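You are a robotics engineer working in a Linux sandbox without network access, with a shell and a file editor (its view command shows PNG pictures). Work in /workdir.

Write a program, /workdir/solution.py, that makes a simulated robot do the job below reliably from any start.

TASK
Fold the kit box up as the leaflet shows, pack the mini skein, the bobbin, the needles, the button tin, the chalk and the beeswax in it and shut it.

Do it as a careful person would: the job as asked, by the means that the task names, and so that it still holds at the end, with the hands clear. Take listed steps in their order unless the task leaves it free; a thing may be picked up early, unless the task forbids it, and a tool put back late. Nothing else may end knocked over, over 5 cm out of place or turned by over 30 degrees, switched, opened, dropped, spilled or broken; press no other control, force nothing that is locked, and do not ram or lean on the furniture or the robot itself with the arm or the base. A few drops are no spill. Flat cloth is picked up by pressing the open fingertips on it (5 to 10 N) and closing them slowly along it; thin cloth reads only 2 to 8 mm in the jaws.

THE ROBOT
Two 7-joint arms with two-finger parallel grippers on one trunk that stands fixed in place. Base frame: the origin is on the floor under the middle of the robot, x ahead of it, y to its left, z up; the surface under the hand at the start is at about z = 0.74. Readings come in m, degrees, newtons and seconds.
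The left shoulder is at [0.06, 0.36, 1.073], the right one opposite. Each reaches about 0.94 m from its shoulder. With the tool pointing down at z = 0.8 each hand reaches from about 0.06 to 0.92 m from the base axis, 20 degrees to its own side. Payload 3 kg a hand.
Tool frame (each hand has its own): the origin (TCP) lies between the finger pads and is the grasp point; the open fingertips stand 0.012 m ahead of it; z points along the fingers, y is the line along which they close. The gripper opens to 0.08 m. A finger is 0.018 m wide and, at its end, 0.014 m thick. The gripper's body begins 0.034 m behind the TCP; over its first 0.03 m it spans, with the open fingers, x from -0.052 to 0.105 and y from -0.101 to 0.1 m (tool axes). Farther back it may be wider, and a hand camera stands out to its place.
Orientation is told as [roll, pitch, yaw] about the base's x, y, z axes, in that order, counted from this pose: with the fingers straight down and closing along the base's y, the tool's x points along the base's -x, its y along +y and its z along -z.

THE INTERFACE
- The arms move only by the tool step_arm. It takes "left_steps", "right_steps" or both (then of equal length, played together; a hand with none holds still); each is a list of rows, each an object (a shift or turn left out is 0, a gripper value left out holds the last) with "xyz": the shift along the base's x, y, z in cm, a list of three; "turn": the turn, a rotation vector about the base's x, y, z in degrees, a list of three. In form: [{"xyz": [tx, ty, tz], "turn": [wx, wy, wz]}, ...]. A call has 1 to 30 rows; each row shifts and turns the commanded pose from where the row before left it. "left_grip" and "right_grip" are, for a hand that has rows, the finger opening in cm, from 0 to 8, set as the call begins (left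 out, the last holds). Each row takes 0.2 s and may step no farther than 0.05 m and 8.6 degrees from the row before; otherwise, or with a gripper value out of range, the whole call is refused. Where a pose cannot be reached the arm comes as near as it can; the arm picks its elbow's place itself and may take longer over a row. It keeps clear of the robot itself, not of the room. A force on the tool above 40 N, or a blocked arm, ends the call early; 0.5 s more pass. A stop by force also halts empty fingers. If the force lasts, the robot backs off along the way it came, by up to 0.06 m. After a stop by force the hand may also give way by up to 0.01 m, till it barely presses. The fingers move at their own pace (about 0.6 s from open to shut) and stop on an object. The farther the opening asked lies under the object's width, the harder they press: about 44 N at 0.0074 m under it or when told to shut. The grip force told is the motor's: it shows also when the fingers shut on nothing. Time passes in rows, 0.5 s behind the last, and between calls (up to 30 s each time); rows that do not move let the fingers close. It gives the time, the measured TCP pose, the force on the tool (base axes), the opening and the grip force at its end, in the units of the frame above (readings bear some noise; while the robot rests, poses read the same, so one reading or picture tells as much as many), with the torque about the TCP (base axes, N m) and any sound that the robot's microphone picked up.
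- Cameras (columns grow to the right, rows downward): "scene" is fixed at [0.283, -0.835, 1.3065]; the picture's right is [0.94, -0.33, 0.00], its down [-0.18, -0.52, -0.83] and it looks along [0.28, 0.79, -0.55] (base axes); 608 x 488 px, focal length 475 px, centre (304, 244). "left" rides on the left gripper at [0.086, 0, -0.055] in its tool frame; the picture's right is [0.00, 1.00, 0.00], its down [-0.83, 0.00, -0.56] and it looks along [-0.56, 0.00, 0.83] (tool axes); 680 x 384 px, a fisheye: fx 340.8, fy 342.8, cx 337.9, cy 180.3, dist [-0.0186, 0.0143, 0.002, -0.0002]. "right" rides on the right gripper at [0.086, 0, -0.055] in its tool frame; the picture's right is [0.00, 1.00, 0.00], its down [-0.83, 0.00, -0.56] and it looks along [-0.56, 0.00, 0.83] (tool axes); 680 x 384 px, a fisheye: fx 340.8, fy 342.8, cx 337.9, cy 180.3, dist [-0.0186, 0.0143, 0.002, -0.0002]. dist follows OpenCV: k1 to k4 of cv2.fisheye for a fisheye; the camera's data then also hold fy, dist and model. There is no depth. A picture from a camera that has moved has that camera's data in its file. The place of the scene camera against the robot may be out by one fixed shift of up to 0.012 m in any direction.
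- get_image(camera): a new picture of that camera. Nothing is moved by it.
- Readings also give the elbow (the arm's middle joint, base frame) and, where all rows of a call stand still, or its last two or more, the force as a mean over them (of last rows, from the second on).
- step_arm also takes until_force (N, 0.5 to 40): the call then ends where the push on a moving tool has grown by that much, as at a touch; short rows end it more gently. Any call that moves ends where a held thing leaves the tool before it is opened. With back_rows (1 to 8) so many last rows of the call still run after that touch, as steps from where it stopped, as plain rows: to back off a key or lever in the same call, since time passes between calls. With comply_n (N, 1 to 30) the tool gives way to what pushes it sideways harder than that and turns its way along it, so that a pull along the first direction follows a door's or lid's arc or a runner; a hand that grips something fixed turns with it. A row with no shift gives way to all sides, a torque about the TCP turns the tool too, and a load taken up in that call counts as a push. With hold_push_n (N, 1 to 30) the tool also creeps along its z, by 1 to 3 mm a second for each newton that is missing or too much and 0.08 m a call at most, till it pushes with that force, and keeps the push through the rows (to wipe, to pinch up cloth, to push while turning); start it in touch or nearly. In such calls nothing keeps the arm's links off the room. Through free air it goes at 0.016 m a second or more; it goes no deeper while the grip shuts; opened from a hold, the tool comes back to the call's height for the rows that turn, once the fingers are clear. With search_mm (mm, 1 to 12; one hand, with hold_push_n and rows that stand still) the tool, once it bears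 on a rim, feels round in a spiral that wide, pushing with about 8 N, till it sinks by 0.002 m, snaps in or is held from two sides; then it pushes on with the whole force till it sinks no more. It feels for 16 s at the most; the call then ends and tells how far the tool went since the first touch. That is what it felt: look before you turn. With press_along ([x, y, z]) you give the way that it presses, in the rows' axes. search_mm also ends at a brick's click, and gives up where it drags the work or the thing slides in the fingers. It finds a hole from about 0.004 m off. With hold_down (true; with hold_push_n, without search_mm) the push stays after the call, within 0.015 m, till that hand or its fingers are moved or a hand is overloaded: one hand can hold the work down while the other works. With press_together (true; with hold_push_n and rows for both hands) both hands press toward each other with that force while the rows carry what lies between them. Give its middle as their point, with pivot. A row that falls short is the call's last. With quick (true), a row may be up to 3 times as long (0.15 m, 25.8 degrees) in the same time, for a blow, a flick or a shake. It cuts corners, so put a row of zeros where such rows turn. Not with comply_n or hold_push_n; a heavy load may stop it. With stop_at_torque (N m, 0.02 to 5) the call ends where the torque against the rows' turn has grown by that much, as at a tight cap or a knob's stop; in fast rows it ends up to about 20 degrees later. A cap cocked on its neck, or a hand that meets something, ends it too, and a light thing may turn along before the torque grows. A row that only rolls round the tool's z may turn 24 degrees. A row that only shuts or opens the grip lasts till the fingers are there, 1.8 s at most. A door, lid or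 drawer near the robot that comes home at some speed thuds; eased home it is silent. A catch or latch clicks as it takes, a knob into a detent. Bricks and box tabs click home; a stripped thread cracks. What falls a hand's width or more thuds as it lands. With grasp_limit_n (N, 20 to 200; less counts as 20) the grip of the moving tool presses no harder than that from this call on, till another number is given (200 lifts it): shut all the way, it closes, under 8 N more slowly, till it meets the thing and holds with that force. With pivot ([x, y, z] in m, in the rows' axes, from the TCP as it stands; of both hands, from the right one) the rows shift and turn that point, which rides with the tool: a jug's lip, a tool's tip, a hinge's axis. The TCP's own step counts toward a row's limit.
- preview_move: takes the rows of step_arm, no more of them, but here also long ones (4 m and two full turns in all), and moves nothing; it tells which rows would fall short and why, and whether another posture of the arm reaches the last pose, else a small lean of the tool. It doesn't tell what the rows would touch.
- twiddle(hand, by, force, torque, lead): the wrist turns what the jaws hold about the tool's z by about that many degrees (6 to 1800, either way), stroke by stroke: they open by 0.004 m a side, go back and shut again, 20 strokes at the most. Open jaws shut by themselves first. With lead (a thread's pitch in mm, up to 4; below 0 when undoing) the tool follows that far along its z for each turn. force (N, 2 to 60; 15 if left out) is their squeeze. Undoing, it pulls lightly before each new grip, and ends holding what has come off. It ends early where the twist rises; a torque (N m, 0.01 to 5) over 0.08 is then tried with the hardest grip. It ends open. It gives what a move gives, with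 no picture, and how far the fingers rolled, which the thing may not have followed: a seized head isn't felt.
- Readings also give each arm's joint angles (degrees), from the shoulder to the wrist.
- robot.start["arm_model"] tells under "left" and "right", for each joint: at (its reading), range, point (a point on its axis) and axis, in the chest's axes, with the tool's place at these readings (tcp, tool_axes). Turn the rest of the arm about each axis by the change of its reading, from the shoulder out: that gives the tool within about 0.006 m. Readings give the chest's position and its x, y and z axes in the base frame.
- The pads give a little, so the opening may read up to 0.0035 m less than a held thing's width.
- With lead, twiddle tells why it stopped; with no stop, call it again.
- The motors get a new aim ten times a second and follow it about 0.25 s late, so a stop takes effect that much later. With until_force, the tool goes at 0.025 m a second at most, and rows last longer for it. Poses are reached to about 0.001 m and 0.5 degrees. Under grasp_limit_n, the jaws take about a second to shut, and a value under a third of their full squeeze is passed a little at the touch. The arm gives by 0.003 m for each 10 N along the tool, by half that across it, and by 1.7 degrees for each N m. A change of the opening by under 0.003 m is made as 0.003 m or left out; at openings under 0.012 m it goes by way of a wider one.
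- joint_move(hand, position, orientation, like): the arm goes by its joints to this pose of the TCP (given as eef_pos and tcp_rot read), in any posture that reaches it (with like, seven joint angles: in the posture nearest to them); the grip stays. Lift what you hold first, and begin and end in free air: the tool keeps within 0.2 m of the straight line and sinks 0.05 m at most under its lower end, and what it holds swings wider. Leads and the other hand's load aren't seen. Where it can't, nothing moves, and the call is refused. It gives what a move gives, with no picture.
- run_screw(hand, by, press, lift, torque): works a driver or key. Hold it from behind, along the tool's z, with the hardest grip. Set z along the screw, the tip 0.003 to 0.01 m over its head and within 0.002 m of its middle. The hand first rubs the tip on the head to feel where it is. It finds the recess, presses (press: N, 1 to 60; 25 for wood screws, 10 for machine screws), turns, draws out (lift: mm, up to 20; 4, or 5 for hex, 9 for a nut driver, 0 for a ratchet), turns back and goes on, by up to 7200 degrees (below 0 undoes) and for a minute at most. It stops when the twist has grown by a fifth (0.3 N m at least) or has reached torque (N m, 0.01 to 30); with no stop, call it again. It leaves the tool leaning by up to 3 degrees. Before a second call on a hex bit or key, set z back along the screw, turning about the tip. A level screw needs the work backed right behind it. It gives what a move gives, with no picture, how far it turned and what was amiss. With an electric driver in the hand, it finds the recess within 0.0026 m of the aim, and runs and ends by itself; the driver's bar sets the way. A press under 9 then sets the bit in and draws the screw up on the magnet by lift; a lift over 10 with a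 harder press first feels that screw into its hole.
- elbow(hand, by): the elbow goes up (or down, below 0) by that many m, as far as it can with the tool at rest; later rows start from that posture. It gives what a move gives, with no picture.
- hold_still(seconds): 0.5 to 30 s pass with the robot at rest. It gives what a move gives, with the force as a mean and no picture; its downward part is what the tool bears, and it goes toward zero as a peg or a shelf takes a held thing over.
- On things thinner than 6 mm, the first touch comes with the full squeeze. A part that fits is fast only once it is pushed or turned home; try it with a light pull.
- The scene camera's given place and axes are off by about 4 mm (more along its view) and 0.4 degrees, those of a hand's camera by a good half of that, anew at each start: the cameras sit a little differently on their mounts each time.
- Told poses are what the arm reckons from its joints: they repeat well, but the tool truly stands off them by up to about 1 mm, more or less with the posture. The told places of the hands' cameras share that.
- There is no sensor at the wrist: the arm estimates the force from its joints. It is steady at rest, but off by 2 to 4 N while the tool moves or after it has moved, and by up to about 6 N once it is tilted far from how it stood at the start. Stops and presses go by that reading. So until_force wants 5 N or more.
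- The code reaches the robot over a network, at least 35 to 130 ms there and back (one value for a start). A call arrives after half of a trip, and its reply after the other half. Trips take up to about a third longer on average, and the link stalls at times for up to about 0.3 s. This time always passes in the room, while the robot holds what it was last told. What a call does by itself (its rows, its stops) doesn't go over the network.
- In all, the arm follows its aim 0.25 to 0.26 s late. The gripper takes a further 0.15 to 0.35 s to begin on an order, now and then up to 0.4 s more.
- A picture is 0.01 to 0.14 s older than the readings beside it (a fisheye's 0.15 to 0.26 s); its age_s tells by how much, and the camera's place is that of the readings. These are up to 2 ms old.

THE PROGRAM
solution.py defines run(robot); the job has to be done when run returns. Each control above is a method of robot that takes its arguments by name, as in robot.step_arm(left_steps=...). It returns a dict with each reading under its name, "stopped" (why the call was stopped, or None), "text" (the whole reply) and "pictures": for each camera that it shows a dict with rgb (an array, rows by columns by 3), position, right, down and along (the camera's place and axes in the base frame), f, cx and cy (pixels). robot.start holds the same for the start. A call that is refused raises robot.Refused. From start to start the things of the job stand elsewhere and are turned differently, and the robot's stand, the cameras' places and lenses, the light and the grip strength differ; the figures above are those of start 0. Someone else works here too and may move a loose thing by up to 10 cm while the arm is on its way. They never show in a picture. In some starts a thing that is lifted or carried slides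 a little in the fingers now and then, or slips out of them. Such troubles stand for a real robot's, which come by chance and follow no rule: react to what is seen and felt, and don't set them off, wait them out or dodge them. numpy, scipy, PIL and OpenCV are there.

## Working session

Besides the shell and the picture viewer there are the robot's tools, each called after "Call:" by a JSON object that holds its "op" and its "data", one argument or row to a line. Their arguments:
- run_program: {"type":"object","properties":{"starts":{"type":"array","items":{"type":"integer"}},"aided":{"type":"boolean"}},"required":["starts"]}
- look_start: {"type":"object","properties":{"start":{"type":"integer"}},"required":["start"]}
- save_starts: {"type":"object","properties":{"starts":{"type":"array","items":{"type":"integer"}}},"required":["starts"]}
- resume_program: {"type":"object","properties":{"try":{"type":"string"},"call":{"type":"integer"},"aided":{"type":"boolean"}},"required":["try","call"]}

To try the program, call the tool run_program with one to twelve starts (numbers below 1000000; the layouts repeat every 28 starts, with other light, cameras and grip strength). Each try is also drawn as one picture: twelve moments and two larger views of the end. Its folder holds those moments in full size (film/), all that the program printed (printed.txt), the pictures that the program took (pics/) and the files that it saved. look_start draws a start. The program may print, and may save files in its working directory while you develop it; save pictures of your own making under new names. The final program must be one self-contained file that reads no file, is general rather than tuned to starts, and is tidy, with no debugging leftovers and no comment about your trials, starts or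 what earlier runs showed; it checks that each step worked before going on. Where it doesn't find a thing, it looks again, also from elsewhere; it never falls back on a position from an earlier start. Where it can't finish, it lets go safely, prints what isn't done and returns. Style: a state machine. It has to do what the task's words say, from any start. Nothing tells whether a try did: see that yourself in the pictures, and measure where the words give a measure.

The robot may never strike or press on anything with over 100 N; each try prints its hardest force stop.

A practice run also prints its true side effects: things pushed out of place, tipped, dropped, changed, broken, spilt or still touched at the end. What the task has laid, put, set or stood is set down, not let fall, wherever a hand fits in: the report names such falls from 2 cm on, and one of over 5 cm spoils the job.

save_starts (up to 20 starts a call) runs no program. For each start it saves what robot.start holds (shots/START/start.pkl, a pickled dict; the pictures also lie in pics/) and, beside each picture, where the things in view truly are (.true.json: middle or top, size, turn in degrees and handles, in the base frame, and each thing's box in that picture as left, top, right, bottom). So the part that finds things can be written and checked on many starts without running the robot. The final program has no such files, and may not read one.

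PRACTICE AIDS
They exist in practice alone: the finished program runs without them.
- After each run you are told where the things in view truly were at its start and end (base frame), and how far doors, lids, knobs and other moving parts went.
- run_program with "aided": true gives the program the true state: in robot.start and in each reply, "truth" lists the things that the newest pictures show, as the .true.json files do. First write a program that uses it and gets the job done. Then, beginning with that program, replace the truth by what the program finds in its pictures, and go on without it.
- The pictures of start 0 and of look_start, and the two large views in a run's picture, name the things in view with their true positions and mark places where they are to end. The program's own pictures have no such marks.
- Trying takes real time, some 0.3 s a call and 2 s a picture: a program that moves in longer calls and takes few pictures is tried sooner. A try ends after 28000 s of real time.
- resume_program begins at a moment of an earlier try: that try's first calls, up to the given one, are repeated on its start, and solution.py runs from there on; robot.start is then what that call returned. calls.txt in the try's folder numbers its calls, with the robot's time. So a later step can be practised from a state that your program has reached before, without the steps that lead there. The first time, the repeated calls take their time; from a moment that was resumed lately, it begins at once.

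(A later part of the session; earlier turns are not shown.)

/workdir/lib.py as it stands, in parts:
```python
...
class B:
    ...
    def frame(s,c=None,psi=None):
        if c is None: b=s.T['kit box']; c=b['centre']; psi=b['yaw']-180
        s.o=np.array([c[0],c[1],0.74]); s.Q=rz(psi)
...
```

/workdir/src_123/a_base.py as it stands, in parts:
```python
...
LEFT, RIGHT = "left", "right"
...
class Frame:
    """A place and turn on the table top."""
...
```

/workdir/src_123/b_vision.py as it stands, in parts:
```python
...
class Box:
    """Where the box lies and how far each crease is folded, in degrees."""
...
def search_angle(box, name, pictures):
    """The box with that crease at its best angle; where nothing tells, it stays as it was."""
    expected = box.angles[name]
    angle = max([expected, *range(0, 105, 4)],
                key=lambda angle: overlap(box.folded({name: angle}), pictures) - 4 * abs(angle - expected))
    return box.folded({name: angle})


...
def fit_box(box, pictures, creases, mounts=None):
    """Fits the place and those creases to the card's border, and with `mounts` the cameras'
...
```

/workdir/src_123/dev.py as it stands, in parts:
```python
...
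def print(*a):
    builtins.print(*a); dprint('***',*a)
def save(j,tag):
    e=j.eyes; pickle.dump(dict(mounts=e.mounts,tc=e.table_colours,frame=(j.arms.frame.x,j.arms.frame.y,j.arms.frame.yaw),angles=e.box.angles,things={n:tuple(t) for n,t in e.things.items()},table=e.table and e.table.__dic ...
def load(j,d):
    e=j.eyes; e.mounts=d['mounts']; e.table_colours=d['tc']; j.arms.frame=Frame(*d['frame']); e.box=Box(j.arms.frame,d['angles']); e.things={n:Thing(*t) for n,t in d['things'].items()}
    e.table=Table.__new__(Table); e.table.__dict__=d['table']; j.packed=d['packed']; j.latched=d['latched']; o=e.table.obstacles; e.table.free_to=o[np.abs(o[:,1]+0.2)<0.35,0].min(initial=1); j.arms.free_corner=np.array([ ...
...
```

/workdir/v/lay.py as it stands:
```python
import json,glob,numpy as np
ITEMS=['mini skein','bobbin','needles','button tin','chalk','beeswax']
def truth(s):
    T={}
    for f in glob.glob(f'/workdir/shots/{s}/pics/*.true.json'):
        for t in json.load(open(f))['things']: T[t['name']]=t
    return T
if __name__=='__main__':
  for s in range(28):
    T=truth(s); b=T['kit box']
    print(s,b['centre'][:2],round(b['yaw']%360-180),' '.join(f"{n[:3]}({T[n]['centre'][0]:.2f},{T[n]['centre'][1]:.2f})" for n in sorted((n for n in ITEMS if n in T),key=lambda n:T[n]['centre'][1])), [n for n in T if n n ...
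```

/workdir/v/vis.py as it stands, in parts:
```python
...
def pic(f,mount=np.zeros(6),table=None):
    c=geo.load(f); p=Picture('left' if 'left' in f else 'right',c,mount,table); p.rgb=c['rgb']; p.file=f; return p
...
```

```bash
cd /workdir && cat /tmp/x2.py; cat res.py; cat src/dev.py; cat fin.sh mk.sh lg.sh; cat src/c_plan.py
```

```text
_m=DevArms.move
def move(s,paths,*a,**k):
    n=max(len(p) for p in paths.values())
    if n<9: return _m(s,paths,*a,**k)
    for i in range(0,n,3):
        _m(s,{h:p[min(i,len(p)-1):i+3] for h,p in paths.items()},*a,tag=sys._getframe(1).f_code.co_name[:8],**k)
        dprint('      q',s.reply['right_joint angles'],s.reply['right_elbow'])
DevArms.move=move
_b=back_off
def back_off(a): a.pic('scene'); a.pic('left'); a.pic('right'); _b(a)
MAXSET=2
# usage: res.py runs/X/state_NNN_name.pkl [extra python lines] -> e.py, builds solution
import sys,zlib,base64,re,os
f=sys.argv[1]; n,name=re.match(r'state_(\d+)_(\w+)\.pkl',os.path.basename(f)).groups()
open('/workdir/e.py','w').write(f"RESUME=({name!r},{base64.b64encode(zlib.compress(open(f,'rb').read()))!r},{int(n)})\n"+'\n'.join(sys.argv[2:])+'\n')
os.system('/workdir/mk.sh e.py'); print('resume at call',int(n))


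# ---- dev harness ----
np.set_printoptions(precision=4, suppress=True, linewidth=200)
AB={'left side':'LS','right side':'RS','left front ear':'LFE','right front ear':'RFE','left back ear':'LBE','right back ear':'RBE','front wall':'FW','wall top':'WT','inner wall':'IW','back wall':'BW','lid':'LID','left lid wing':'LW','right lid wing':'RW','lid flap':'FL'}
import sys, builtins
_LOG=open('log.txt','a')
LOUD=False
def dprint(*a):
    builtins.print(*a,file=_LOG,flush=True)
    if LOUD: builtins.print(*a)
_MODEL={'left': {'at': [-13.8, -38.74, 2.68, 157.16, 1.88, 61.6, -12.63], 'range': [[-164.0, 164.0], [-99.0, 99.0], [-164.0, 164.0], [6.0, 174.0], [-164.0, 164.0], [-33.0, 179.0], [-209.0, 119.0]], 'point': [[0.06, 0.36, 0.0], [0.06, 0.36, 0.0], [-0.1321, 0.3128, 0.2465], [-0.0687, 0.3244, 0.298], [0.2997, 0.4041, 0.1877], [0.2997, 0.4041, 0.1877], [0.3855, 0.4233, 0.0807]], 'axis': [[0.0, 0.0, -1.0], [-0.2386, 0.9711, 0.0], [0.6078, 0.1493, -0.7799], [-0.2029, 0.9788, 0.0293], [-0.8581, -0.1921, 0.4762], [-0.2183, 0.9759, 0.0004], [0.0006, -0.0003, 1.0]], 'slides': [False, False, False, False, False, False, False], 'tcp': [0.3855, 0.4234, -0.0193], 'tool_axes': [[-1.0, 0.0004, 0.0006], [0.0004, 1.0, 0.0003], [-0.0006, 0.0003, -1.0]]}, 'right': {'at': [35.13, 10.5, 4.61, 106.44, -0.93, 63.12, 40.11], 'range': [[-164.0, 164.0], [-99.0, 99.0], [-164.0, 164.0], [6.0, 174.0], [-164.0, 164.0], [-33.0, 179.0], [-209.0, 119.0]], 'point': [[0.06, -0.36, 0.0], [0.06, -0.36, 0.0], [0.1071, -0.3269, 0.3107], [0.1694, -0.2749, 0.2957], [0.4608, -0.0314, 0.1956], [0.4608, -0.0314, 0.1956], [0.5281, 0.0253, 0.0885]], 'axis': [[0.0, 0.0, 1.0], [-0.5755, 0.8178, 0.0], [0.149, 0.1048, 0.9833], [-0.6382, 0.7697, 0.0146], [0.6823, 0.5743, -0.4524], [-0.6439, 0.7651, 0.0001], [-0.0004, -0.0001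, -1.0]], 'slides': [False, False, False, False, False, False, False], 'tcp': [0.5281, 0.0252, -0.0115], 'tool_axes': [[-1.0, 0.0004, 0.0004], [0.0004, 1.0, -0.0001], [-0.0004, -0.0001, -1.0]]}}
class DevArms(Arms):
    def __init__(s,robot):
        robot.start.setdefault('arm_model',_MODEL); s.T={}; s.n=0; s.A={}; s.quiet=False; s.shown={}; super().__init__(robot); s.upd(robot.start)
    def upd(s,r):
        for t in r.get('truth',[]) or []:
            s.T[t['name']]=t
            k=t['name'][8:]
            if k in AB: s.A[AB[k]]=t['now']
    def ask(s,name,**a):
        s.n+=1; r=super().ask(name,**a); s.upd(r); return r
    def true_frame(s):
        b=s.T['kit box']; return Frame(b['centre'][0],b['centre'][1],b['yaw']%360-180)
    def state(s,all=False):
        if 'kit box' not in s.T: return ''
        b=s.T['kit box']; c=s.frame.from_base(b['centre'])*1000
        ch={k:round(v) for k,v in s.A.items() if all or round(v)!=s.shown.get(k,0)}; s.shown.update(ch)
        return f" | {c[0]:.0f},{c[1]:.0f} y{b['yaw']%360-180-s.frame.yaw:.0f}"+(f" t{b['tilt']}" if b['tilt'] else '')+' '+' '.join(f'{k}={v}' for k,v in ch.items())
    def log(s,hs=HANDS,tag=''):
        fr=sys._getframe(2)
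        while fr.f_code.co_name in('set_grip','move','wait','creep','touch_down'): fr=fr.f_back
        m=f"#{s.n} {tag or fr.f_code.co_name[:10]}"
        f=lambda a,d=0:','.join(f'{x:.{d}f}' for x in a)
        for h in hs:
            m+=f" {h[0].upper()} {f(s.pose(h)[0]*1000)} F{f(s.force(h))}"+(f" w{s.opening(h)*1000:.1f}g{s.reply[h+'_gripper_force']:.0f}" if 0.0003<s.opening(h)<0.079 else '')
            m+=f" s{s.swivel(h):.0f}"
            if h==LEFT and s.reply['left_elbow'][1]>0.385: m+=f" EL{s.reply['left_elbow'][1]:.2f}"
        if s.reply['stopped']: m+=' STOP '+str(s.reply['stopped'])[:80]
        for l in s.reply['text'].split('\n'):
            if not l.startswith(('t:','left_','right_','chest','stopped in','stops so far')) and 'joints allow' not in l and l.strip(): m+=' ['+l[:200]+']'
        dprint(f"{s.reply['t']:.0f}s "+m+s.state())
    def move(s,paths,*a,tag='',**k):
        try: super().move(paths,*a,**k)
        finally: s.log(paths,tag)
    def travel(s,h,*a):
        try: super().travel(h,*a)
        finally: s.log([h],'travel')
    def wait(s,t):
        super().wait(t); s.log()
    def pic(s,c):
        r=s.call('get_image',camera=c); dprint('   pic',c,s.state(True)); return r['pictures'][c]
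LONG={'RS':'near wall','LS':'far wall','RFE':'near front ear','LFE':'far front ear','RBE':'near back ear','LBE':'far back ear','FW':'front wall','WT':'wall top','IW':'inner wall','BW':'back wall','LID':'lid','RW':'near wing','LW':'far wing','FL':'flap'}
import time, pickle
class DevEyes(Eyes):
    def report(s,tag):
        a=s.arms; m=f'   == {tag} #{a.n} ({s.box.frame.x:.3f},{s.box.frame.y:.3f},{s.box.frame.yaw:.1f}) q={s.q:.2f}'
        if 'kit box' in a.T:
            t=a.true_frame(); m+=f' err {(s.box.frame.x-t.x)*1e3:.1f},{(s.box.frame.y-t.y)*1e3:.1f},{s.box.frame.yaw-t.yaw:.1f}'
        m+=' '+' '.join(f'{k}={s.box.angles[n]:.0f}'+(f'/{a.A[k]:.0f}' if k in a.A else '') for k,n in LONG.items() if s.box.angles[n] or abs(a.A.get(k,0))>1)
        dprint(m)
    q=0
    def refit(s,*x):
        b,s.q=super().refit(*x); return b,s.q
    def track_box(s,*x):
        t=time.process_time()
        try: return super().track_box(*x)
        finally: s.report(f'track {time.process_time()-t:.1f}s')
    def survey(s):
        super().survey(); s.report('survey'); dprint('   table',s.table.edge,s.table.end,len(s.table.obstacles),{h:(m*1e3).round(1) for h,m in s.mounts.items()})
    def note_things(s,p):
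        f=super().note_things(p); T=s.arms.T
        dprint('   things',' '.join(f"{n[:4]}"+(f"({(t.place[0]-T[n]['centre'][0])*1e3:.0f},{(t.place[1]-T[n]['centre'][1])*1e3:.0f})" if n in T else f"{t.place.round(3)}")+f"m{t.misfit*1e3:.1f}" for n,t in f.items()))
        return f
_Arms,_Eyes=Arms,Eyes
Arms,Eyes=DevArms,DevEyes
def print(*a):
    builtins.print(*a); dprint('***',*a)
def save(j,tag):
    e=j.eyes; pickle.dump(dict(mounts=e.mounts,tc=e.table_colours,frame=(j.arms.frame.x,j.arms.frame.y,j.arms.frame.yaw),angles=e.box.angles,things={n:tuple(t) for n,t in e.things.items()},table=e.table and e.table.__dict__,packed=j.packed,latched=j.latched),open(f'state_{j.arms.n:03d}_{tag}.pkl','wb'))
def load(j,d):
    e=j.eyes; e.mounts=d['mounts']; e.table_colours=d['tc']; j.arms.frame=Frame(*d['frame']); e.box=Box(j.arms.frame,d['angles']); e.things={n:Thing(*t) for n,t in d['things'].items()}
    e.table=Table.__new__(Table); e.table.__dict__=d['table']; j.packed=d['packed']; j.latched=d['latched']; o=e.table.obstacles; e.table.free_to=o[np.abs(o[:,1]+0.2)<0.35,0].min(initial=1); j.arms.free_corner=np.array([e.table.free_to-0.17,e.table.end-0.15])
STATES=['survey','place_blank','fold_sides','fold_front_ears','fold_front','fold_back_ears','fold_lid','fold_wings','pack','shut']
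class Stop(Exception): pass
STOP=None; RESUME=None; MAXSET=6
def wrap(name):
    f=getattr(Job,name)
    def g(j):
        dprint(f'=== {name} #{j.arms.n}'); save(j,name)
        if name==STOP or j.setbacks>=MAXSET: raise Stop
        try: return f(j)
        except Setback: j.setbacks+=1; raise
    setattr(Job,name,g)
for _n in STATES: wrap(_n)
Job.setbacks=0
def run(robot):
    j=Job(robot)
    try:
        if RESUME:
            import base64,zlib
            load(j,pickle.loads(zlib.decompress(base64.b64decode(RESUME[1])))); j.arms.n=RESUME[2]; j.run(getattr(j,RESUME[0]))
        else: j.run(j.survey)
    except Stop: print('stopped')
    print('END',j.arms.state(True))
#!/bin/bash
cd /workdir; cat src/a_base.py src/b_*.py src/c_*.py src/d_job.py > solution.py; python3 -m py_compile solution.py
#!/bin/bash
cd /workdir; cat src/a_base.py $(ls src/b_*.py src/c_*.py src/d_*.py 2>/dev/null) src/dev.py "$@" > solution.py; python3 -m py_compile solution.py
#!/bin/bash
# short digest of a run's log
f=$(ls -d /workdir/runs/$1*)/log.txt
grep -E '\*\*\*|STOP|\[h' $f | cut -c1-170
grep -E '^===' $f | awk '{print $2}' | uniq -c | awk '{printf "%s:%s ",$2,$1}'; echo
echo "minq $(grep -o 'q=[0-9.]*' $f | grep -v 'q=0.00' | sort | head -3 | tr '\n' ' ') maxF $(grep -oE ' F-?[0-9]+,-?[0-9]+,-?[0-9]+' $f | tr -d F | awk -F, '{print int(sqrt($1*$1+$2*$2+$3*$3))}' | sort -n | tail -3 | tr '\n' ' ') latch calls $(grep -c latch_fron $f)"


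# ---------------------------------------------------------------------------------- planning

WALL_GAP = 0.018     # between the table's end and the room's wall
LEANS_BACK = 0.03    # the leaflet, from its foot to the height of the palm
LEAST_ROOM = 0.004
WRIST_RANGE = -198, 108
# The hand's body and its camera from above, at yaw 0.
BODY = np.array([[[-0.052, -0.101], [0.052, 0.101]], [[-0.115, -0.035], [0, 0.035]]])


def clearance(points, rectangle):
    """How far the nearest point lies outside a rectangle, given by its low and high corner."""
    return np.maximum(rectangle[0] - points, points - rectangle[1]).max(axis=1).min(initial=1)


def outlines(things):
    return np.vstack([np.zeros((0, 2))] + [thing.outline() for thing in things])


class Room(NamedTuple):
    """What a step needs of the box's place."""
    beyond: float     # free on the far side of its middle
    ahead: float      # free on the front's side of its middle
    highest_y: float  # for the arms' reach


SIDES_ROOM = Room(0.23, 0.26, -0.1)
EAR_ROOM = Room(0.195, 0.23, -0.07)
FRONT_ROOM = Room(0.195, 0.275, -0.1)
BACK_ROOM = Room(0.23, 0.143, 0.03)
PACKING_ROOM = Room(0.21, 0.25, -0.11)


def work_place(table, things, room):
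    x = max(min(0.5, table.free_to - room.beyond), table.edge + 0.135)
    points = outlines(things)
    return Frame(x, min(room.highest_y, points[np.abs(points[:, 0] - x) < 0.2, 1].min(initial=1) - room.ahead))


class Grasp(NamedTuple):
    merit: float
    yaw: float
    z: float
    hand_room: float
    finger_room: float
    place: object     # (u, v)


class Nudge(NamedTuple):
    yaw: float
    lean: float
    hover: object     # (u, v), as are start and end
    start: object
    end: object
    thing: Thing      # as it will lie then


class Reach:
    """Plans the left hand's approach to a thing. Its body has to keep clear of what is tall,
    its fingers of what is low."""

    def __init__(self, arms, table, others):
        self.arms, self.table = arms, table
        corners = np.c_[PANELS["floor"][2], np.zeros(4)]
        self.tray = arms.frame.to_base(np.linspace(corners, np.roll(corners, 1, axis=0), 30).reshape(-1, 3))[:, :2]
        wall = np.c_[GRID_X, np.full(len(GRID_X), table.end + WALL_GAP)]
        self.tall = np.vstack([table.obstacles + [LEANS_BACK, 0], wall])
        self.low = np.vstack([self.tray, outlines(others)])

    def place(self, thing):
        return self.arms.frame.from_base([*thing.place, 0])[:2]

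    def room(self, points, parts, thing, yaw):
        around = (points - thing.place) @ turn("z", yaw + self.arms.frame.yaw)[:2, :2]
        return min(clearance(around, part) for part in parts)

    def yaws(self, thing, step):
        """The yaws, in such steps from the thing's own, that the wrist allows there and on the way out."""
        pose = at(*self.place(thing), HOVER_Z, tool())
        yaws = thing.yaw - self.arms.frame.yaw + np.arange(-540, 361, step)
        wrists = np.array([yaws - bearing(self.arms, tip[:2]) for tip, _ in (pose, *way_out(self.arms, pose))])
        return yaws[np.all((WRIST_RANGE[0] < wrists) & (wrists < WRIST_RANGE[1]), axis=0)]

    def grasp(self, thing):
        """The best way to grip a thing, with the room that it leaves the hand and the fingers."""
        kind, place = KINDS[thing.name], self.place(thing)
        reach = kind.width / 2 + GRASP_MARGIN + FINGER_THICK
        fingers = np.array([[[-FINGER, -reach], [FINGER, reach]]])

        def turned(yaw):
            slant = abs(self.arms.tcp_for(LEFT, at(*place, GRASP_Z, tool(yaw)))[1][2, 1])
            over_tray = self.room(self.tray, BODY, thing, yaw) < LEAST_ROOM
            z = max(RELEASE_Z - 0.001 if over_tray else GRASP_Z, 0.002 + slant * reach)
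            hand, finger = self.room(self.tall, BODY, thing, yaw), self.room(self.low, fingers, thing, yaw)
            merit = 3 * min(hand, 0.02) + min(finger, 0.012) - z - 0.03 * slant - 2e-5 * abs(yaw - PUT_YAW)
            return Grasp(merit, yaw, z, hand, finger, place)

        return max(map(turned, self.yaws(thing, kind.symmetry)))

    def nudge(self, thing):
        """The best way to draw a thing to where it can be gripped better. Where even the hand's
        short side is too long, it leans toward its camera."""
        def hand_room(thing, yaw):
            return min(self.room(self.tall, BODY, thing, yaw), 0.02)

        def merit(moved):
            edge = moved.place[0] - self.table.edge
            return self.grasp(moved).merit + 3 * hand_room(moved, yaw) + 3 * min(edge, 0.06)

        yaw = max(self.yaws(thing, 3), key=lambda yaw: hand_room(thing, yaw) - 2e-5 * abs(yaw - PUT_YAW))
        moved = max((thing._replace(place=thing.place + NUDGE * way) for way in WAYS[::4]), key=merit)
        tight = hand_room(thing, yaw) < LEAST_ROOM
        aside = -0.004 * tight * heading(yaw)
        start, end = self.place(thing), self.place(moved)
        return Nudge(yaw, -15 * tight, start + 5 * aside, start + aside, end + aside, moved)
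```

```bash
cd /workdir && ls runs | tail -20; cat runs/125*/log.txt | cut -c1-260 | head -80; cat runs/123_start212/printed.txt; sed -n '395,470p' runs/123_start212/calls.txt | cut -c1-200
```

```text
120_start208
120_start209
120_start210
120_start211
121_start211
122_start211
123_start212
123_start213
123_start214
123_start215
123_start216
123_start217
123_start218
123_start219
123_start220
123_start221
123_start222
123_start223
124_start212
125_start212
=== shut #419
783s #420 x L 0,200,199 F2,-1,-1 s0 R 0,-340,200 F-0,1,0 s0 | -1,-7 y0 FL=48 LID=27 WT=85 FW=90 IW=94 LW=97 RW=96 LFE=90
      q [-9.2, 4.3, -1.0, 132.4, 0.1, 43.3, -100.5] [0.164, -0.3782, 1.3821]
   == track 0.5s #422 (0.569,-0.120,0.0) q=0.99 err 0.7,-0.9,0.0 RS=90 LS=90 RFE=90 LFE=90/90 RBE=90 LBE=90 FW=86/90 WT=87/85 IW=92/94 BW=42/42 LID=23/27 RW=97/96 LW=99/97 FL=45/48
786s #423 x R -0,-337,42 F1,1,1 s-1 L 0,116,39 F3,-0,-1 s20 | -2,-1 y-0 BW=42 LS=90 RS=90
      q [-21.2, 30.8, 1.6, 121.1, 43.4, 50.5, -144.6] [0.2782, -0.4421, 1.302]
789s #424 x R 1,-178,42 F0,0,0 s-5 | -2,-1 y-0 LID=34 BW=47 LBE=90 RBE=91
      q [-12.3, 27.9, 11.5, 128.5, 53.0, 38.4, -138.4] [0.2779, -0.391, 1.3141]
794s #425 x R 1,-119,49 F-5,-3,18 s-7 | -1,1 y-0 LID=30 BW=83
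      q [-9.0, 27.6, 15.2, 128.8, 56.0, 35.1, -135.4] [0.278, -0.3719, 1.316]
796s #426 x R 3,-120,52 F1,2,-0 w5.9g5 s-3 STOP stopped in row 11 (right hand): the force on the tool passed its limit at 44 N ( | 0,1 y-0 LID=31 BW=84
      q [3.7, 24.7, 7.2, 131.0, 39.9, 26.4, -116.4] [0.266, -0.336, 1.326]
*** Setback while trying to shut the lid: stopped in row 11 (right hand): the force on the tool passed its limit at 44 N (the readings are from after the stop); the commanded pose is now the measured one
   pic scene  | 0,1 y-0 FL=48 LID=31 WT=85 FW=90 IW=94 LW=97 RW=96 LFE=90 BW=84 LS=90 RS=90 LBE=90 RBE=91
   pic left  | 0,1 y-0 FL=48 LID=31 WT=85 FW=90 IW=94 LW=97 RW=96 LFE=90 BW=83 LS=90 RS=90 LBE=90 RBE=91
Setback while trying to fold the lid's wings: the left hand fell short
Setback while trying to fold the lid's wings: joint_move was refused: it found no way there; nothing moved
Setback while trying to shut the lid: stopped in row 11 (right hand): the force on the tool passed its limit at 44 N (the readings are from after the stop); the commanded pose is now the measured one
Setback while trying to shut the lid: stopped in row 11 (right hand): the arm was blocked (forearm on something outside); the commanded pose is now the measured one
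Setback while trying to shut the lid: stopped in row 11 (right hand): the arm was blocked (forearm on something outside); the commanded pose is now the measured one
Setback while trying to shut the lid: stopped in row 11 (right hand): the arm was blocked (forearm on something outside); the commanded pose is now the measured one
Setback while trying to shut the lid: stopped in row 11 (right hand): the arm was blocked (forearm on something outside); the commanded pose is now the measured one
Setback while trying to shut the lid: stopped in row 11 (right hand): the arm was blocked (forearm on something outside); the commanded pose is now the measured one
Setback while trying to shut the lid: stopped in row 11 (right hand): the arm was blocked (forearm on something outside); the commanded pose is now the measured one
Setback while trying to shut the lid: stopped in row 11 (right hand): the arm was blocked (forearm on something outside); the commanded pose is now the measured one
Setback while trying to shut the lid: stopped in row 11 (right hand): the arm was blocked (hand on something outside); the commanded pose is now the measured one
Not done: shut the lid
395 729.3 s get_image
396 729.4 s get_image
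397 731.5 s joint_move
398 733.2 s step_arm
399 734.2 s step_arm
400 734.2 s get_image
401 734.3 s get_image
402 738.3 s step_arm
403 740.3 s step_arm
404 744.8 s step_arm
405 755.4 s hold_still
406 757.9 s step_arm
407 762.7 s step_arm
408 764.2 s step_arm
409 764.3 s get_image
410 764.4 s get_image
411 767.8 s step_arm
412 773.4 s step_arm
413 776.0 s step_arm
414 778.0 s step_arm
415 780.0 s step_arm
416 781.7 s step_arm
417 783.6 s joint_move
418 785.2 s joint_move
419 786.8 s step_arm
420 787.7 s step_arm
421 787.8 s get_image
422 787.9 s get_image
423 790.9 s step_arm
424 793.9 s step_arm
425 795.9 s step_arm
426 797.7 s joint_move
427 799.5 s joint_move
428 801.3 s step_arm
429 802.2 s step_arm
430 802.3 s get_image
431 802.4 s get_image
432 805.4 s step_arm
433 808.4 s step_arm
434 810.4 s step_arm
435 812.2 s joint_move
436 814.1 s joint_move
437 815.8 s step_arm
438 816.8 s step_arm
439 816.8 s get_image
440 816.9 s get_image
441 819.9 s step_arm
442 822.9 s step_arm
443 824.7 s step_arm
444 826.5 s joint_move
445 828.4 s joint_move
446 830.1 s step_arm
447 831.1 s step_arm
448 831.2 s get_image
449 831.2 s get_image
450 834.3 s step_arm
451 837.3 s step_arm
452 839.2 s step_arm
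453 841.1 s joint_move
454 843.0 s joint_move
455 844.8 s step_arm
456 845.7 s step_arm
457 845.8 s get_image
458 845.8 s get_image
459 848.9 s step_arm
460 851.8 s step_arm
461 853.8 s step_arm
462 855.6 s joint_move
463 857.5 s joint_move
464 859.3 s step_arm
465 860.2 s step_arm
466 860.3 s get_image
467 860.4 s get_image
468 863.4 s step_arm
469 866.4 s step_arm
470 868.4 s step_arm
```

```bash
cd /workdir && cat runs/124*/log.txt | cut -c1-230 | head -80; ls runs/125_start212/pics | tail; ls runs/123_start212/*.pkl; grep -h -A14 "=== shut" runs/116_start19[1-3]/log.txt | cut -c1-200 | grep -E "sweep|tuck" | head -30
```

```text
=== shut #407
756s #408 travel L 0,200,200 F2,0,-0 s-0 | -32,-4 y0 FL=48 LID=5 LW=97 RW=96 WT=85 FW=90 IW=94 LFE=90
757s #409 travel R 0,-340,200 F1,0,-1 w50.1g0 s-0 | -32,-4 y0 
759s #410 go_home L 0,200,200 F2,0,-0 s-0 R -0,-340,200 F1,-0,-1 s-0 | -32,-4 y0 
   == track 0.6s #412 (0.569,-0.115,0.1) q=0.99 err 1.2,-0.9,0.1 RS=90 LS=91 RFE=90 LFE=90/90 RBE=90 LBE=90 FW=86/90 WT=87/85 IW=92/94 BW=31 LID=4/5 RW=96/96 LW=99/97 FL=14/48
761s #413 travel L 0,200,200 F2,-0,-1 s0 | -1,1 y-0 
762s #414 travel R 0,-340,200 F0,-0,0 s0 | -1,1 y-0 
762s #415 go_home L 0,200,200 F1,0,-2 s0 R 0,-340,200 F1,-0,-0 s0 | -1,1 y-0 
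   == track 0.2s #417 (0.569,-0.115,0.1) q=1.00 err 0.6,-1.1,0.1 RS=91 LS=90 RFE=90 LFE=90/90 RBE=90 LBE=90 FW=85/90 WT=87/85 IW=92/94 BW=30 LID=5/5 RW=99/96 LW=97/97 FL=47/48
766s #418 sweep_lid_ R -0,-323,110 F-1,1,-1 s-0 L 0,116,40 F3,1,-0 s20 | -1,0 y-0 FL=50 LID=6 RFE=90
768s #419 sweep_li R -0,-251,188 F0,0,-0 s-1 | -1,0 y-0 FL=48 LID=8
      q [-14.4, 9.3, 3.4, 129.1, 41.3, 57.2, -129.0] [0.1891, -0.3881, 1.3721]
769s #420 sweep_li R 0,-159,231 F-0,1,0 s-0 | -1,0 y-0 LID=12
      q [-8.7, 3.3, 8.3, 131.0, 43.6, 55.3, -119.2] [0.16, -0.363, 1.3838]
772s #421 sweep_li R 1,-118,49 F-5,-3,18 s-6 | -1,1 y-0 BW=86 LBE=90 RBE=91
      q [-6.6, 27.5, 13.5, 128.5, 57.1, 35.4, -135.8] [0.278, -0.3659, 1.316]
774s #422 tuck_fla R 1,-118,49 F-1,0,7 s-6 | -1,1 y-0 
      q [-4.2, 26.8, 12.5, 129.1, 54.4, 32.8, -132.2] [0.2751, -0.3582, 1.3189]
775s #423 tuck_fla R 0,-117,37 F0,-1,-0 s-5 | -1,0 y-0 BW=90
      q [0.2, 27.5, 10.4, 129.6, 49.9, 27.9, -126.6] [0.2781, -0.3448, 1.3161]
776s #424 tuck_fla R 1,-118,35 F-0,-2,2 s-3 | -1,1 y-0 
      q [4.8, 27.2, 7.1, 130.2, 43.8, 25.0, -119.4] [0.2759, -0.3309, 1.3171]
777s #425 tuck_fla R 1,-118,33 F0,-3,1 s-1 | -1,1 y-0 
      q [10.9, 27.2, 2.4, 130.5, 36.5, 23.3, -110.7] [0.2731, -0.3161, 1.316]
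778s #426 tuck_fla R 1,-117,30 F-1,-1,2 s1 | -1,1 y-0 
      q [17.0, 27.6, -2.5, 130.8, 29.8, 21.8, -103.0] [0.2711, -0.299, 1.315]
780s #427 tuck_fla R 1,-118,27 F1,-2,2 s4 | -1,1 y-0 
      q [24.4, 28.3, -8.9, 130.6, 22.3, 21.8, -94.0] [0.2671, -0.2799, 1.313]
780s #428 tuck_fla R 1,-117,25 F0,-1,0 s6 | -1,1 y-0 
      q [29.0, 29.2, -12.8, 130.2, 17.8, 22.0, -89.0] [0.2651, -0.2672, 1.3099]
783s #429 tuck_flap L -1,135,122 F2,-0,-1 s4 R 1,-123,24 F-0,1,3 s12 | -2,4 y-0 LID=68
784s #430 tuck_fla L 0,122,103 F1,2,-0 s5 | -2,4 y-0 FL=62
      q [40.8, 31.7, -23.5, 128.7, 7.0, 25.6, -76.4] [0.256, -0.2342, 1.3021]
786s #431 tuck_fla L -0,113,99 F3,4,-2 s5 | -2,4 y-0 FL=78
      q [40.7, 31.6, -23.4, 128.8, 7.1, 25.5, -76.5] [0.256, -0.2349, 1.3028]
787s #432 tuck_fla L 0,106,100 F2,5,-1 s5 | -2,4 y-0 FL=91 BW=89
      q [41.9, 31.8, -24.5, 128.8, 8.9, 25.5, -77.9] [0.254, -0.232, 1.302]
788s #433 tuck_fla L -0,100,98 F2,6,-1 s4 | -2,4 y-0 FL=102
      q [41.9, 31.8, -24.5, 128.8, 8.9, 25.5, -77.9] [0.254, -0.232, 1.302]
789s #434 tuck_fla L -0,95,99 F2,6,-2 s4 | -2,4 y-0 FL=110
      q [41.8, 31.8, -24.5, 128.8, 8.9, 25.5, -77.9] [0.254, -0.232, 1.302]
790s #435 tuck_fla L 0,97,90 F3,4,-0 s4 R 1,-125,26 F-2,-3,3 s15 | -2,4 y-0 FL=112 BW=90
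      q [45.1, 32.5, -27.3, 128.3, 6.2, 26.9, -74.5] [0.2499, -0.2231, 1.3]
791s #436 tuck_fla L -0,99,80 F3,2,-1 s5 R 1,-126,27 F-1,-1,4 s16 | -2,4 y-0 FL=110 BW=89
      q [47.9, 33.4, -29.7, 127.9, 3.7, 28.1, -71.6] [0.2468, -0.214, 1.297]
792s #437 tuck_fla L 0,101,70 F3,3,-1 s5 R 1,-127,29 F-2,-2,4 s18 | -2,4 y-0 FL=109
      q [50.9, 34.5, -32.2, 127.1, 1.2, 29.8, -68.5] [0.2429, -0.2041, 1.2939]
794s #438 tuck_fla L -0,103,66 F2,4,-2 s5 R 1,-129,30 F-2,-2,4 s19 | -2,4 y-0 FL=106
      q [53.1, 35.5, -33.9, 126.4, -0.8, 31.6, -66.3] [0.241, -0.196, 1.2911]
795s #439 tuck_fla L -0,103,65 F2,4,-4 s5 R 1,-130,32 F-2,-3,8 s21 | -2,4 y-0 FL=107
      q [55.4, 36.4, -35.8, 125.8, -2.7, 33.1, -64.1] [0.237, -0.189, 1.288]
796s #440 tuck_fla L -0,103,65 F2,5,-4 s5 R 1,-130,33 F-2,-4,8 s21 | -2,4 y-0 FL=108
      q [55.8, 36.7, -36.1, 125.5, -3.1, 33.9, -63.6] [0.2359, -0.187, 1.287]
798s #441 tuck_flap L 0,201,200 F1,-1,-3 s-1 | -2,4 y-0 LID=89 BW=87 RBE=90 LS=90 RS=90
799s #442 press_lid_ R 1,-132,32 F1,-2,1 s24 | -2,4 y-0 LID=94 BW=88
810s #443 press_lid_ L -0,201,200 F1,-1,-2 s-1 R 1,-132,32 F2,-2,1 s24 | -2,4 y-0 
812s #444 press_lid_ R 1,-148,47 F0,1,-2 s24 | -2,4 y-0 
814s #445 press_lid_ R 0,-340,200 F-1,2,-0 s5 | -2,4 y-0 FL=86
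=== shut #445
815s #446 go_home L 0,201,200 F2,1,-1 s-1 R -0,-341,200 F-0,2,-1 s5 | -2,4 y-0 
   == track 0.5s #448 (0.568,-0.111,-0.0) q=1.00 err 0.7,-0.3,-0.0 RS=91/90 LS=90/90 RFE=90/90 LFE=90/90 RBE=90/90 LBE=90/90 FW=86/90 WT=87/85 IW=92/94 BW=86/88 LID=90/94 RW=99/96 LW=97/97 FL=88/86
*** The box is folded, packed and shut.
*** END  | -1,0 y0 FL=86 LID=94 LW=97 RW=96 WT=85 FW=90 IW=94 LFE=90 RFE=90 BW=88 LBE=90 RBE=90 LS=90 RS=90
474_left.json
474_left.png
475_right.json
475_right.png
481_scene.json
481_scene.png
482_left.json
482_left.png
runs/123_start212/state_407_shut.pkl
runs/123_start212/state_419_shut.pkl
688s #371 sweep_lid_ R -0,-332,94 F-0,5,1 s7 L -0,115,41 F-2,-2,2 s18 | -0,-1 y-0 LID=3 FL=50
693s #372 sweep_lid_ R 0,-116,110 F-1,4,1 s2 | -0,-1 y-0 BW=85 LID=10
699s #373 sweep_lid_ R 1,-62,90 F-1,0,0 s4 | -1,0 y-0 BW=90 LID=56
701s #374 tuck_flap L 1,135,123 F1,-0,2 s2 R 0,-55,75 F-1,2,0 s4 | -1,1 y-0 RBE=91 LID=71 FL=49
705s #375 tuck_flap L -0,95,99 F1,4,1 s3 | -1,1 y-0 BW=89 FL=106
708s #376 tuck_flap L -0,102,66 F-0,3,1 s4 R 1,-52,66 F-2,-2,7 s4 | -0,1 y-0 BW=90 LID=80 FL=105
710s #377 tuck_flap L -0,199,201 F3,1,2 s-1 | -0,1 y-0 BW=88 LID=85
787s #406 sweep_lid_ R -1,-337,83 F-1,-1,-1 s5 L 0,116,40 F-1,-2,1 s14 | -0,1 y0 FL=50
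793s #407 sweep_lid_ R -0,-117,109 F-2,-2,1 s1 | -0,1 y0 BW=86 LID=7
799s #408 sweep_lid_ R -1,-62,89 F1,-3,3 s1 | -0,2 y0 BW=90 LID=56
802s #409 tuck_flap L 0,135,123 F-0,-1,0 s1 R -1,-54,75 F0,0,5 s0 | -1,3 y0 LID=70 FL=49
806s #410 tuck_flap L 1,96,98 F1,5,0 s3 | -0,3 y0 BW=89 LID=71 FL=107
809s #411 tuck_flap L 0,102,66 F-0,2,-3 s6 R -1,-53,65 F-1,-3,9 s0 | -0,3 y0 BW=88 LID=82 FL=104
811s #412 tuck_flap L -0,201,200 F0,0,-0 s0 | -0,4 y0 LID=85
729s #389 sweep_lid_ R 1,-333,93 F-0,-1,0 s4 L -0,117,41 F-0,4,2 s17 | -2,2 y-0 FL=69
735s #390 sweep_lid_ R 1,-117,109 F-0,-1,0 s-0 | -2,1 y-0 BW=86 LID=6
741s #391 sweep_lid_ R 1,-62,89 F-2,-4,2 s1 | -2,1 y-0 LBE=91 BW=90 LID=56
743s #392 tuck_flap L -0,136,123 F0,2,1 s2 R 1,-54,75 F-0,-1,2 s1 | -2,3 y-0 LID=71 FL=48
747s #393 tuck_flap L -0,98,99 F1,8,2 s3 | -2,0 y-0 LBE=89 BW=86 RBE=89 LID=76 FL=91
750s #394 tuck_flap L 0,102,67 F-0,1,1 s4 R 1,-51,64 F-0,-1,5 s1 | -2,-2 y-0 BW=87 LID=86
752s #395 tuck_flap L -1,201,200 F1,-0,1 s-1 | -2,-1 y-0 RW=95
```

```bash
cd /workdir && ls runs/123_start212/film runs/123_start212 | head -40; grep -h -E "sweep|tuck|shove|stand_lid" runs/11[789]*/log.txt | cut -c1-200 | head -50; grep -n "def lid_point" -A12 src/*.py; grep -n "def back_off" -A22 src/*.py; grep -n "def home" -A32 src/*.py
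```

```text
runs/123_start212:
calls.txt
film
film.png
pics
printed.txt
solution.py
state_407_shut.pkl
state_419_shut.pkl

runs/123_start212/film:
00_0s.png
01_42s.png
02_68s.png
03_108s.png
04_159s.png
05_224s.png
06_279s.png
07_393s.png
08_545s.png
09_708s.png
10_796s.png
11_903s.png
686s #368 sweep_lid_ R -0,-333,93 F-1,1,-1 s5 L -0,116,40 F4,0,2 s15 | -1,-0 y-0 FL=50 LID=0 IW=93 BW=31 LS=90
689s #369 sweep_li R -0,-230,201 F-1,0,0 s-1 | -1,-0 y-0 FL=49 LID=3
693s #370 sweep_li R -0,-117,63 F-1,-0,0 s0 | -1,-0 y-0 LID=4 BW=88 LBE=90 RBE=92
694s #371 sweep_li R -1,-117,41 F-1,-0,1 s0 | -1,-0 y-0 WT=86
695s #373 tuck_fla R 1,-116,39 F-2,0,1 s0 | -2,-0 y-0 LID=8 BW=90
697s #374 tuck_fla R 1,-117,36 F-1,-2,2 s1 | -3,-0 y-1 LID=16
698s #375 tuck_fla R 0,-117,32 F-0,-3,2 s2 | -3,-0 y-1 LID=28 LBE=91
699s #376 tuck_fla R 1,-117,28 F-1,-2,3 s4 | -3,-0 y-1 LID=42
701s #377 tuck_fla R 1,-118,25 F-0,-2,3 s8 | -3,-0 y-1 LID=56
703s #378 tuck_flap L 1,135,122 F1,1,1 s2 R -0,-122,23 F-1,0,2 s15 | -4,4 y-1 LID=70
705s #379 tuck_fla L 0,118,101 F2,3,1 s3 | -4,3 y-1 FL=69 LID=69 LBE=90
706s #380 tuck_fla L 0,108,99 F2,4,-0 s3 | -4,3 y-1 FL=88 LID=68
708s #381 tuck_fla L 0,99,99 F2,4,1 s3 | -4,3 y-1 FL=104 LID=67
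709s #382 tuck_fla L 0,95,98 F0,5,0 s3 | -4,3 y-1 FL=111
710s #383 tuck_fla L 1,97,87 F2,4,0 s3 R 1,-125,26 F-1,-5,4 s18 | -4,4 y-1 FL=114 LID=70
711s #384 tuck_fla L 0,100,73 F2,4,-0 s3 R 1,-127,27 F-0,-3,6 s20 | -4,4 y-1 FL=111 LID=75
713s #385 tuck_fla L -0,102,65 F2,4,1 s4 R 1,-129,30 F-1,-3,8 s23 | -4,4 y-1 FL=109 LID=77
714s #386 tuck_fla L -0,102,65 F2,4,1 s4 R 1,-129,30 F-1,-3,8 s23 | -4,4 y-1 
715s #387 tuck_flap L 0,200,199 F1,0,-1 s-0 | -4,4 y-1 LID=81 RS=90
686s #368 sweep_lid_ R 0,-334,91 F-1,1,-1 s5 L 1,115,40 F4,0,2 s16 | -1,-1 y-0 FL=50 LID=0 BW=31 LS=90
689s #369 sweep_li R -0,-232,201 F-1,-0,1 s-1 | -1,-0 y-0 FL=49 LID=3
693s #370 sweep_li R -0,-117,64 F-2,-0,2 s0 | -1,-0 y-0 LID=4 WT=86 IW=93 BW=88 LBE=90 RBE=92
694s #371 sweep_li R -0,-117,41 F-1,-1,1 s0 | -1,-0 y-0 LID=3 BW=89
695s #372 tuck_fla R 0,-116,39 F-1,0,1 s0 | -1,-0 y-0 LID=8 BW=90
696s #373 tuck_fla R 1,-117,36 F-1,-2,2 s1 | -2,-0 y-1 LID=16 LBE=91
698s #374 tuck_fla R 0,-118,33 F0,-2,3 s1 | -2,-0 y-1 LID=28
699s #375 tuck_fla R 1,-117,28 F-1,-1,4 s4 | -2,-0 y-1 LID=42
701s #376 tuck_fla R 0,-118,25 F-1,-3,5 s8 | -2,-0 y-1 FL=48 LID=56
703s #377 tuck_flap L 0,200,200 F-0,-0,0 s-0 R 0,-123,24 F-1,-1,2 s15 | -3,3 y-1 LID=69
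704s #378 tuck_fla R 0,-124,25 F-1,1,3 s18 | -3,5 y-1 LID=73
706s #379 tuck_fla R 0,-127,27 F1,-1,2 s21 | -3,5 y-1 LID=77
707s #380 tuck_fla R 0,-129,28 F1,1,2 s23 | -3,5 y-1 LID=82 LBE=90
709s #381 tuck_fla R 0,-131,29 F0,-1,3 s26 | -3,5 y-1 LID=86 RS=90
729s #389 shove_lid_ R -0,-337,42 F-1,2,1 s-17 L 0,115,40 F2,2,1 s12 | -1,-1 y-0 
732s #390 shove_lid_ R -1,-177,41 F0,1,1 s-23 | -1,-1 y-0 BW=82
736s #391 shove_lid_ R -1,-117,42 F-1,-2,1 s-26 | -1,-0 y-0 BW=88 LBE=90 RBE=90
738s #393 tuck_fla R -1,-118,40 F-1,-1,1 s-22 | -1,-0 y-0 BW=89
739s #394 tuck_fla R -1,-117,35 F-1,-2,2 s-17 | -1,-0 y-0 LID=60
741s #395 tuck_fla R -2,-119,31 F-1,-1,0 s-12 | -1,-0 y-0 FL=39 LID=59 BW=87
742s #396 tuck_fla R -1,-118,27 F-2,-2,1 s-10 | -1,-0 y-0 
743s #397 tuck_fla R -1,-118,23 F-2,-2,1 s-11 | -1,-0 y-0 LID=60 BW=90
746s #398 tuck_flap L 1,135,121 F2,1,0 s1 R -2,-123,23 F-0,-0,0 s-13 | -1,5 y-0 LID=76 BW=86 LBE=89 RBE=89
748s #399 tuck_fla L 1,119,101 F2,2,1 s1 | -1,5 y-0 FL=54
750s #400 tuck_fla L 1,108,99 F1,3,1 s2 | -1,5 y-0 FL=78 LID=74
751s #401 tuck_fla L 1,100,98 F1,5,1 s2 | 0,4 y-1 FL=95
752s #402 tuck_fla L 1,96,98 F2,5,1 s2 | 0,4 y-1 FL=104
753s #403 tuck_fla L 1,98,87 F2,5,0 s2 R -1,-125,26 F-0,-4,5 s-17 | 0,4 y-1 FL=107 LID=76
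755s #404 tuck_fla L 0,101,72 F1,4,0 s3 R -2,-128,27 F-3,-4,3 s-21 | -1,3 y-0 FL=103 LID=80
756s #405 tuck_fla L 1,103,64 F1,3,0 s3 R -1,-129,29 F-2,-5,7 s-25 | -1,3 y-0 FL=100 LID=83 BW=87
758s #406 tuck_fla L 1,103,64 F2,4,-0 s3 R -1,-131,32 F-3,-6,10 s-31 | 0,3 y-0 FL=98 LID=84
src/c_fold.py:389:def lid_point(wall, lid=0.0, reach=LID, off=0.0):
src/c_fold.py-390-    """(v, z) of the lid's point `reach` from its crease and `off` toward its outer face."""
src/c_fold.py-391-    return (np.array([-HALF_V, HALF_CARD]) + BACK_WALL * heading(180 - wall)
src/c_fold.py-392-            + reach * heading(180 - wall - lid) + off * heading(270 - wall - lid))
src/c_fold.py-393-
src/c_fold.py-394-
src/c_fold.py-395-def flap_grip(wall, lean=0.0, u=0.0):
src/c_fold.py-396-    """Holds the flap while the lid stands at that angle."""
src/c_fold.py-397-    return pad_at(u, lid_point(wall) + 0.026 * heading(90 - lean), lean)
src/c_fold.py-398-
src/c_fold.py-399-
src/c_fold.py-400-def raise_lid(arms):
src/c_fold.py-401-    """The left hand, on the far wall, tips the tray so that a right finger gets under the
src/c_fold.py:51:def back_off(arms):
src/c_fold.py-52-    """Takes the hands up and apart, one that holds the card last, lest the card springs away."""
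src/c_fold.py-53-    poses = {hand: arms.pose(hand) for hand in HANDS}
src/c_fold.py-54-    apart = poses[LEFT][0][:2] - poses[RIGHT][0][:2]
src/c_fold.py-55-    apart *= 0.04 / np.linalg.norm(apart) if np.linalg.norm(apart) < 0.35 else 0
src/c_fold.py-56-
src/c_fold.py-57-    def rise(hand):
src/c_fold.py-58-        z = poses[hand][0][2]
src/c_fold.py-59-        return [shifted(poses[hand], *apart * OWN_SIDE[hand] * share, max(least, height - z))
src/c_fold.py-60-                for share, least, height in ((0.3, 0.03, 0.08), (1, 0.05, 0.14))]
src/c_fold.py-61-
src/c_fold.py-62-    holding = [hand for hand in HANDS if 0.001 < arms.opening(hand) < 0.015]
src/c_fold.py-63-    free = [hand for hand in HANDS if hand not in holding]
src/c_fold.py-64-    for hands in filter(None, [free] + [[hand] for hand in holding]):
src/c_fold.py-65-        if hands[0] in holding:
src/c_fold.py-66-            arms.set_grip(hands[0], 0.04, grasp_limit_n=FIRM_N)
src/c_fold.py-67-        try:
src/c_fold.py-68-            arms.move({hand: rise(hand) for hand in hands}, step=0.02)
src/c_fold.py-69-        except Setback:
src/c_fold.py-70-            if min(arms.pose(hand)[0][2] for hand in hands) < 0.075:
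src/c_fold.py-71-                raise
src/c_fold.py-72-    v = {hand: pose[0][1] for hand, pose in poses.items()}
src/c_fold.py-73-    if v[LEFT] - v[RIGHT] < 0.1:
src/c_fold.py:12:def home(arms, hand):
src/c_fold.py-13-    """Where a hand waits with its camera on the box."""
src/c_fold.py-14-    x, y, _ = arms.frame.to_base([0, {LEFT: 0.2, RIGHT: -0.34}[hand], 0])
src/c_fold.py-15-    return arms.frame.pose_from_base(at(max(x, LEAST_X), y, TABLE_Z + 0.2, across(hand)))
src/c_fold.py-16-
src/c_fold.py-17-
src/c_fold.py-18-def way_out(arms, pose):
src/c_fold.py-19-    """The left hand's way from a pose to where it may swing about: first along x, out from
src/c_fold.py-20-    beside the leaflet, then along y, off the room's wall."""
src/c_fold.py-21-    tip, rotation = arms.frame.pose_to_base(pose)
src/c_fold.py-22-    x, y = np.minimum(tip[:2], arms.free_corner)
src/c_fold.py-23-    return [arms.frame.pose_from_base(at(x, each, tip[2], rotation)) for each in (tip[1], y)]
src/c_fold.py-24-
src/c_fold.py-25-
src/c_fold.py-26-def fly(arms, hand, pose):
src/c_fold.py-27-    """Travels to a pose in free air, from wherever the hand hovers."""
src/c_fold.py-28-    if hand == RIGHT:
src/c_fold.py-29-        return arms.travel(hand, pose, 0)
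src/c_fold.py-30-    leaving, (turn_in, landing) = way_out(arms, arms.aimed(hand)), way_out(arms, pose)
src/c_fold.py-31-    if np.linalg.norm(leaving[-1][0] - arms.aimed(hand)[0]) > 0.01:
src/c_fold.py-32-        arms.move({hand: leaving})
src/c_fold.py-33-    arms.travel(hand, landing, 0)
src/c_fold.py-34-    if np.linalg.norm(landing[0] - pose[0]) > 0.01:
src/c_fold.py-35-        arms.move({hand: [turn_in, pose]})
src/c_fold.py-36-
src/c_fold.py-37-
src/c_fold.py-38-def go_home(arms, hands=HANDS):
src/c_fold.py-39-    for hand in hands:
src/c_fold.py-40-        if np.linalg.norm(arms.aimed(hand)[0] - home(arms, hand)[0]) > 0.03:
src/c_fold.py-41-            fly(arms, hand, home(arms, hand))
src/c_fold.py-42-    arms.move({hand: [home(arms, hand)] * 2 for hand in hands}, dict.fromkeys(hands, 0.08))
src/c_fold.py-43-
src/c_fold.py-44-
```

View /workdir/runs/123_start212/film/10_796s.png

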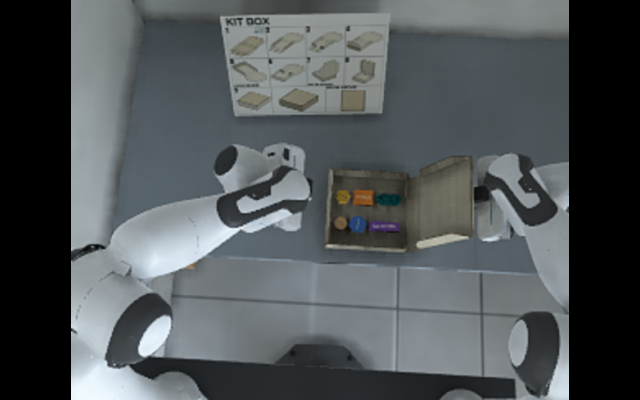

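```bash
cd /workdir && cat v/mkstate.py; ls runs/123_start212/pics | tail -50 | grep png | tr '\n' ' '
```

```text
# usage: mkstate.py RUN CALL STATE x y yaw 'angles dict' [latched]  -> state pickle from the run's survey pictures
import sys; sys.path.insert(0,'/workdir/v')
from vis import *
run,call,state=sys.argv[1:4]; x,y,yaw=map(float,sys.argv[4:7]); angles=eval(sys.argv[7])
fs=sorted(glob.glob(f'/workdir/runs/{run}/pics/*_left.png')+glob.glob(f'/workdir/runs/{run}/pics/*_right.png'))
fs=fs[2:4]+fs[:2]+fs[4:6]
tc={LEFT:None,RIGHT:None}; ps=[]
for f in fs:
    h=LEFT if 'left' in f else RIGHT
    p=pic(f[:-4]+'.png',np.zeros(6),tc[h]); tc[h]=p.table; ps.append(p)
box=search_table(Box(Frame(),{}),ps[:4]); mounts=dict.fromkeys(HANDS,np.zeros(6))
box,q=fit_box(box,ps,[],mounts); print(box.frame.__dict__,q)
S=[t for p in ps for t in spot_things(p) if t.misfit<IN_SHAPE and t.distance<0.8 and t.place[0]>0.2 and -0.6<t.place[1]<0.65]
things={t.name:t for t in sorted(S,key=lambda t:-t.distance)}; print(list(things))
table=Table(ps,box,things.values()); print(table.edge,table.free_to)
out=f'/workdir/runs/{run}/state_{int(call):03d}_{state}.pkl'
pickle.dump(dict(mounts=mounts,tc=tc,frame=(x,y,yaw),angles=box.folded(angles).angles,things={n:tuple(t) for n,t in things.items()},table=table.__dict__,packed=set(),latched=len(sys.argv)>8),open(out,'wb')); print(out)
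435_right.png 442_left.png 443_right.png 445_left.png 446_right.png 450_left.png 451_right.png 460_left.png 461_right.png 472_left.png 473_right.png 482_left.png 483_right.png 491_left.png 492_right.png 500_left.png 501_right.png 510_left.png 511_right.png 519_left.png 520_right.png 528_left.png 529_right.png 538_left.png 539_right.png 
```

```bash
cd /workdir && cat > /tmp/f.py <<'EOF'
import sys; sys.path.insert(0,'/workdir/v')
from vis import *
d=pickle.load(open('runs/123_start212/state_419_shut.pkl','rb'))
box=Box(Frame(*d['frame']),d['angles'])
for a,b in ((442,443),(445,446),(450,451),(460,461),(472,473),(482,483),(491,492),(538,539)):
    ps=[pic(f'runs/123_start212/pics/{n}_{h}.png',d['mounts'][h],d['tc'][h]) for n,h in ((a,LEFT),(b,RIGHT))]
    g=box
    for _ in range(2):
        for n in ('back wall','lid','flap'): g=search_angle(g,n,ps)
        g,q=fit_box(g,ps,[n for n,x in g.angles.items() if x])
    print(a,round(g.frame.x,3),round(g.frame.y,3),round(g.frame.yaw,1),round(q,2),{n:round(g.angles[n]) for n in ('back wall','lid','flap')})
    box=Box(g.frame,box.angles)
EOF
python3 /tmp/f.py; python3 - <<'EOF'
from PIL import Image
ims=[Image.open(f'/workdir/runs/123_start212/pics/{n}.png') for n in ('472_left','473_right','482_left','483_right')]
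m=Image.new('RGB',(1360,768))
for i,im in enumerate(ims): m.paste(im,((i%2)*680,(i//2)*384))
m.save('/workdir/v/m.png')
EOF
```

```text
442 0.569 -0.113 0.2 1.0 {'back wall': 0, 'lid': 3, 'flap': 48}
445 0.569 -0.112 0.1 0.99 {'back wall': 0, 'lid': 3, 'flap': 45}
450 0.569 -0.113 0.2 1.0 {'back wall': 0, 'lid': 3, 'flap': 48}
460 0.569 -0.122 0.2 0.94 {'back wall': 0, 'lid': 41, 'flap': 24}
472 0.57 -0.114 0.2 0.98 {'back wall': -6, 'lid': 51, 'flap': 31}
482 0.571 -0.107 -0.5 1.0 {'back wall': 12, 'lid': 32, 'flap': 32}
491 0.572 -0.1 -0.8 1.0 {'back wall': 12, 'lid': 32, 'flap': 34}
538 0.577 -0.104 -4.8 0.62 {'back wall': 43, 'lid': 26, 'flap': 45}
```

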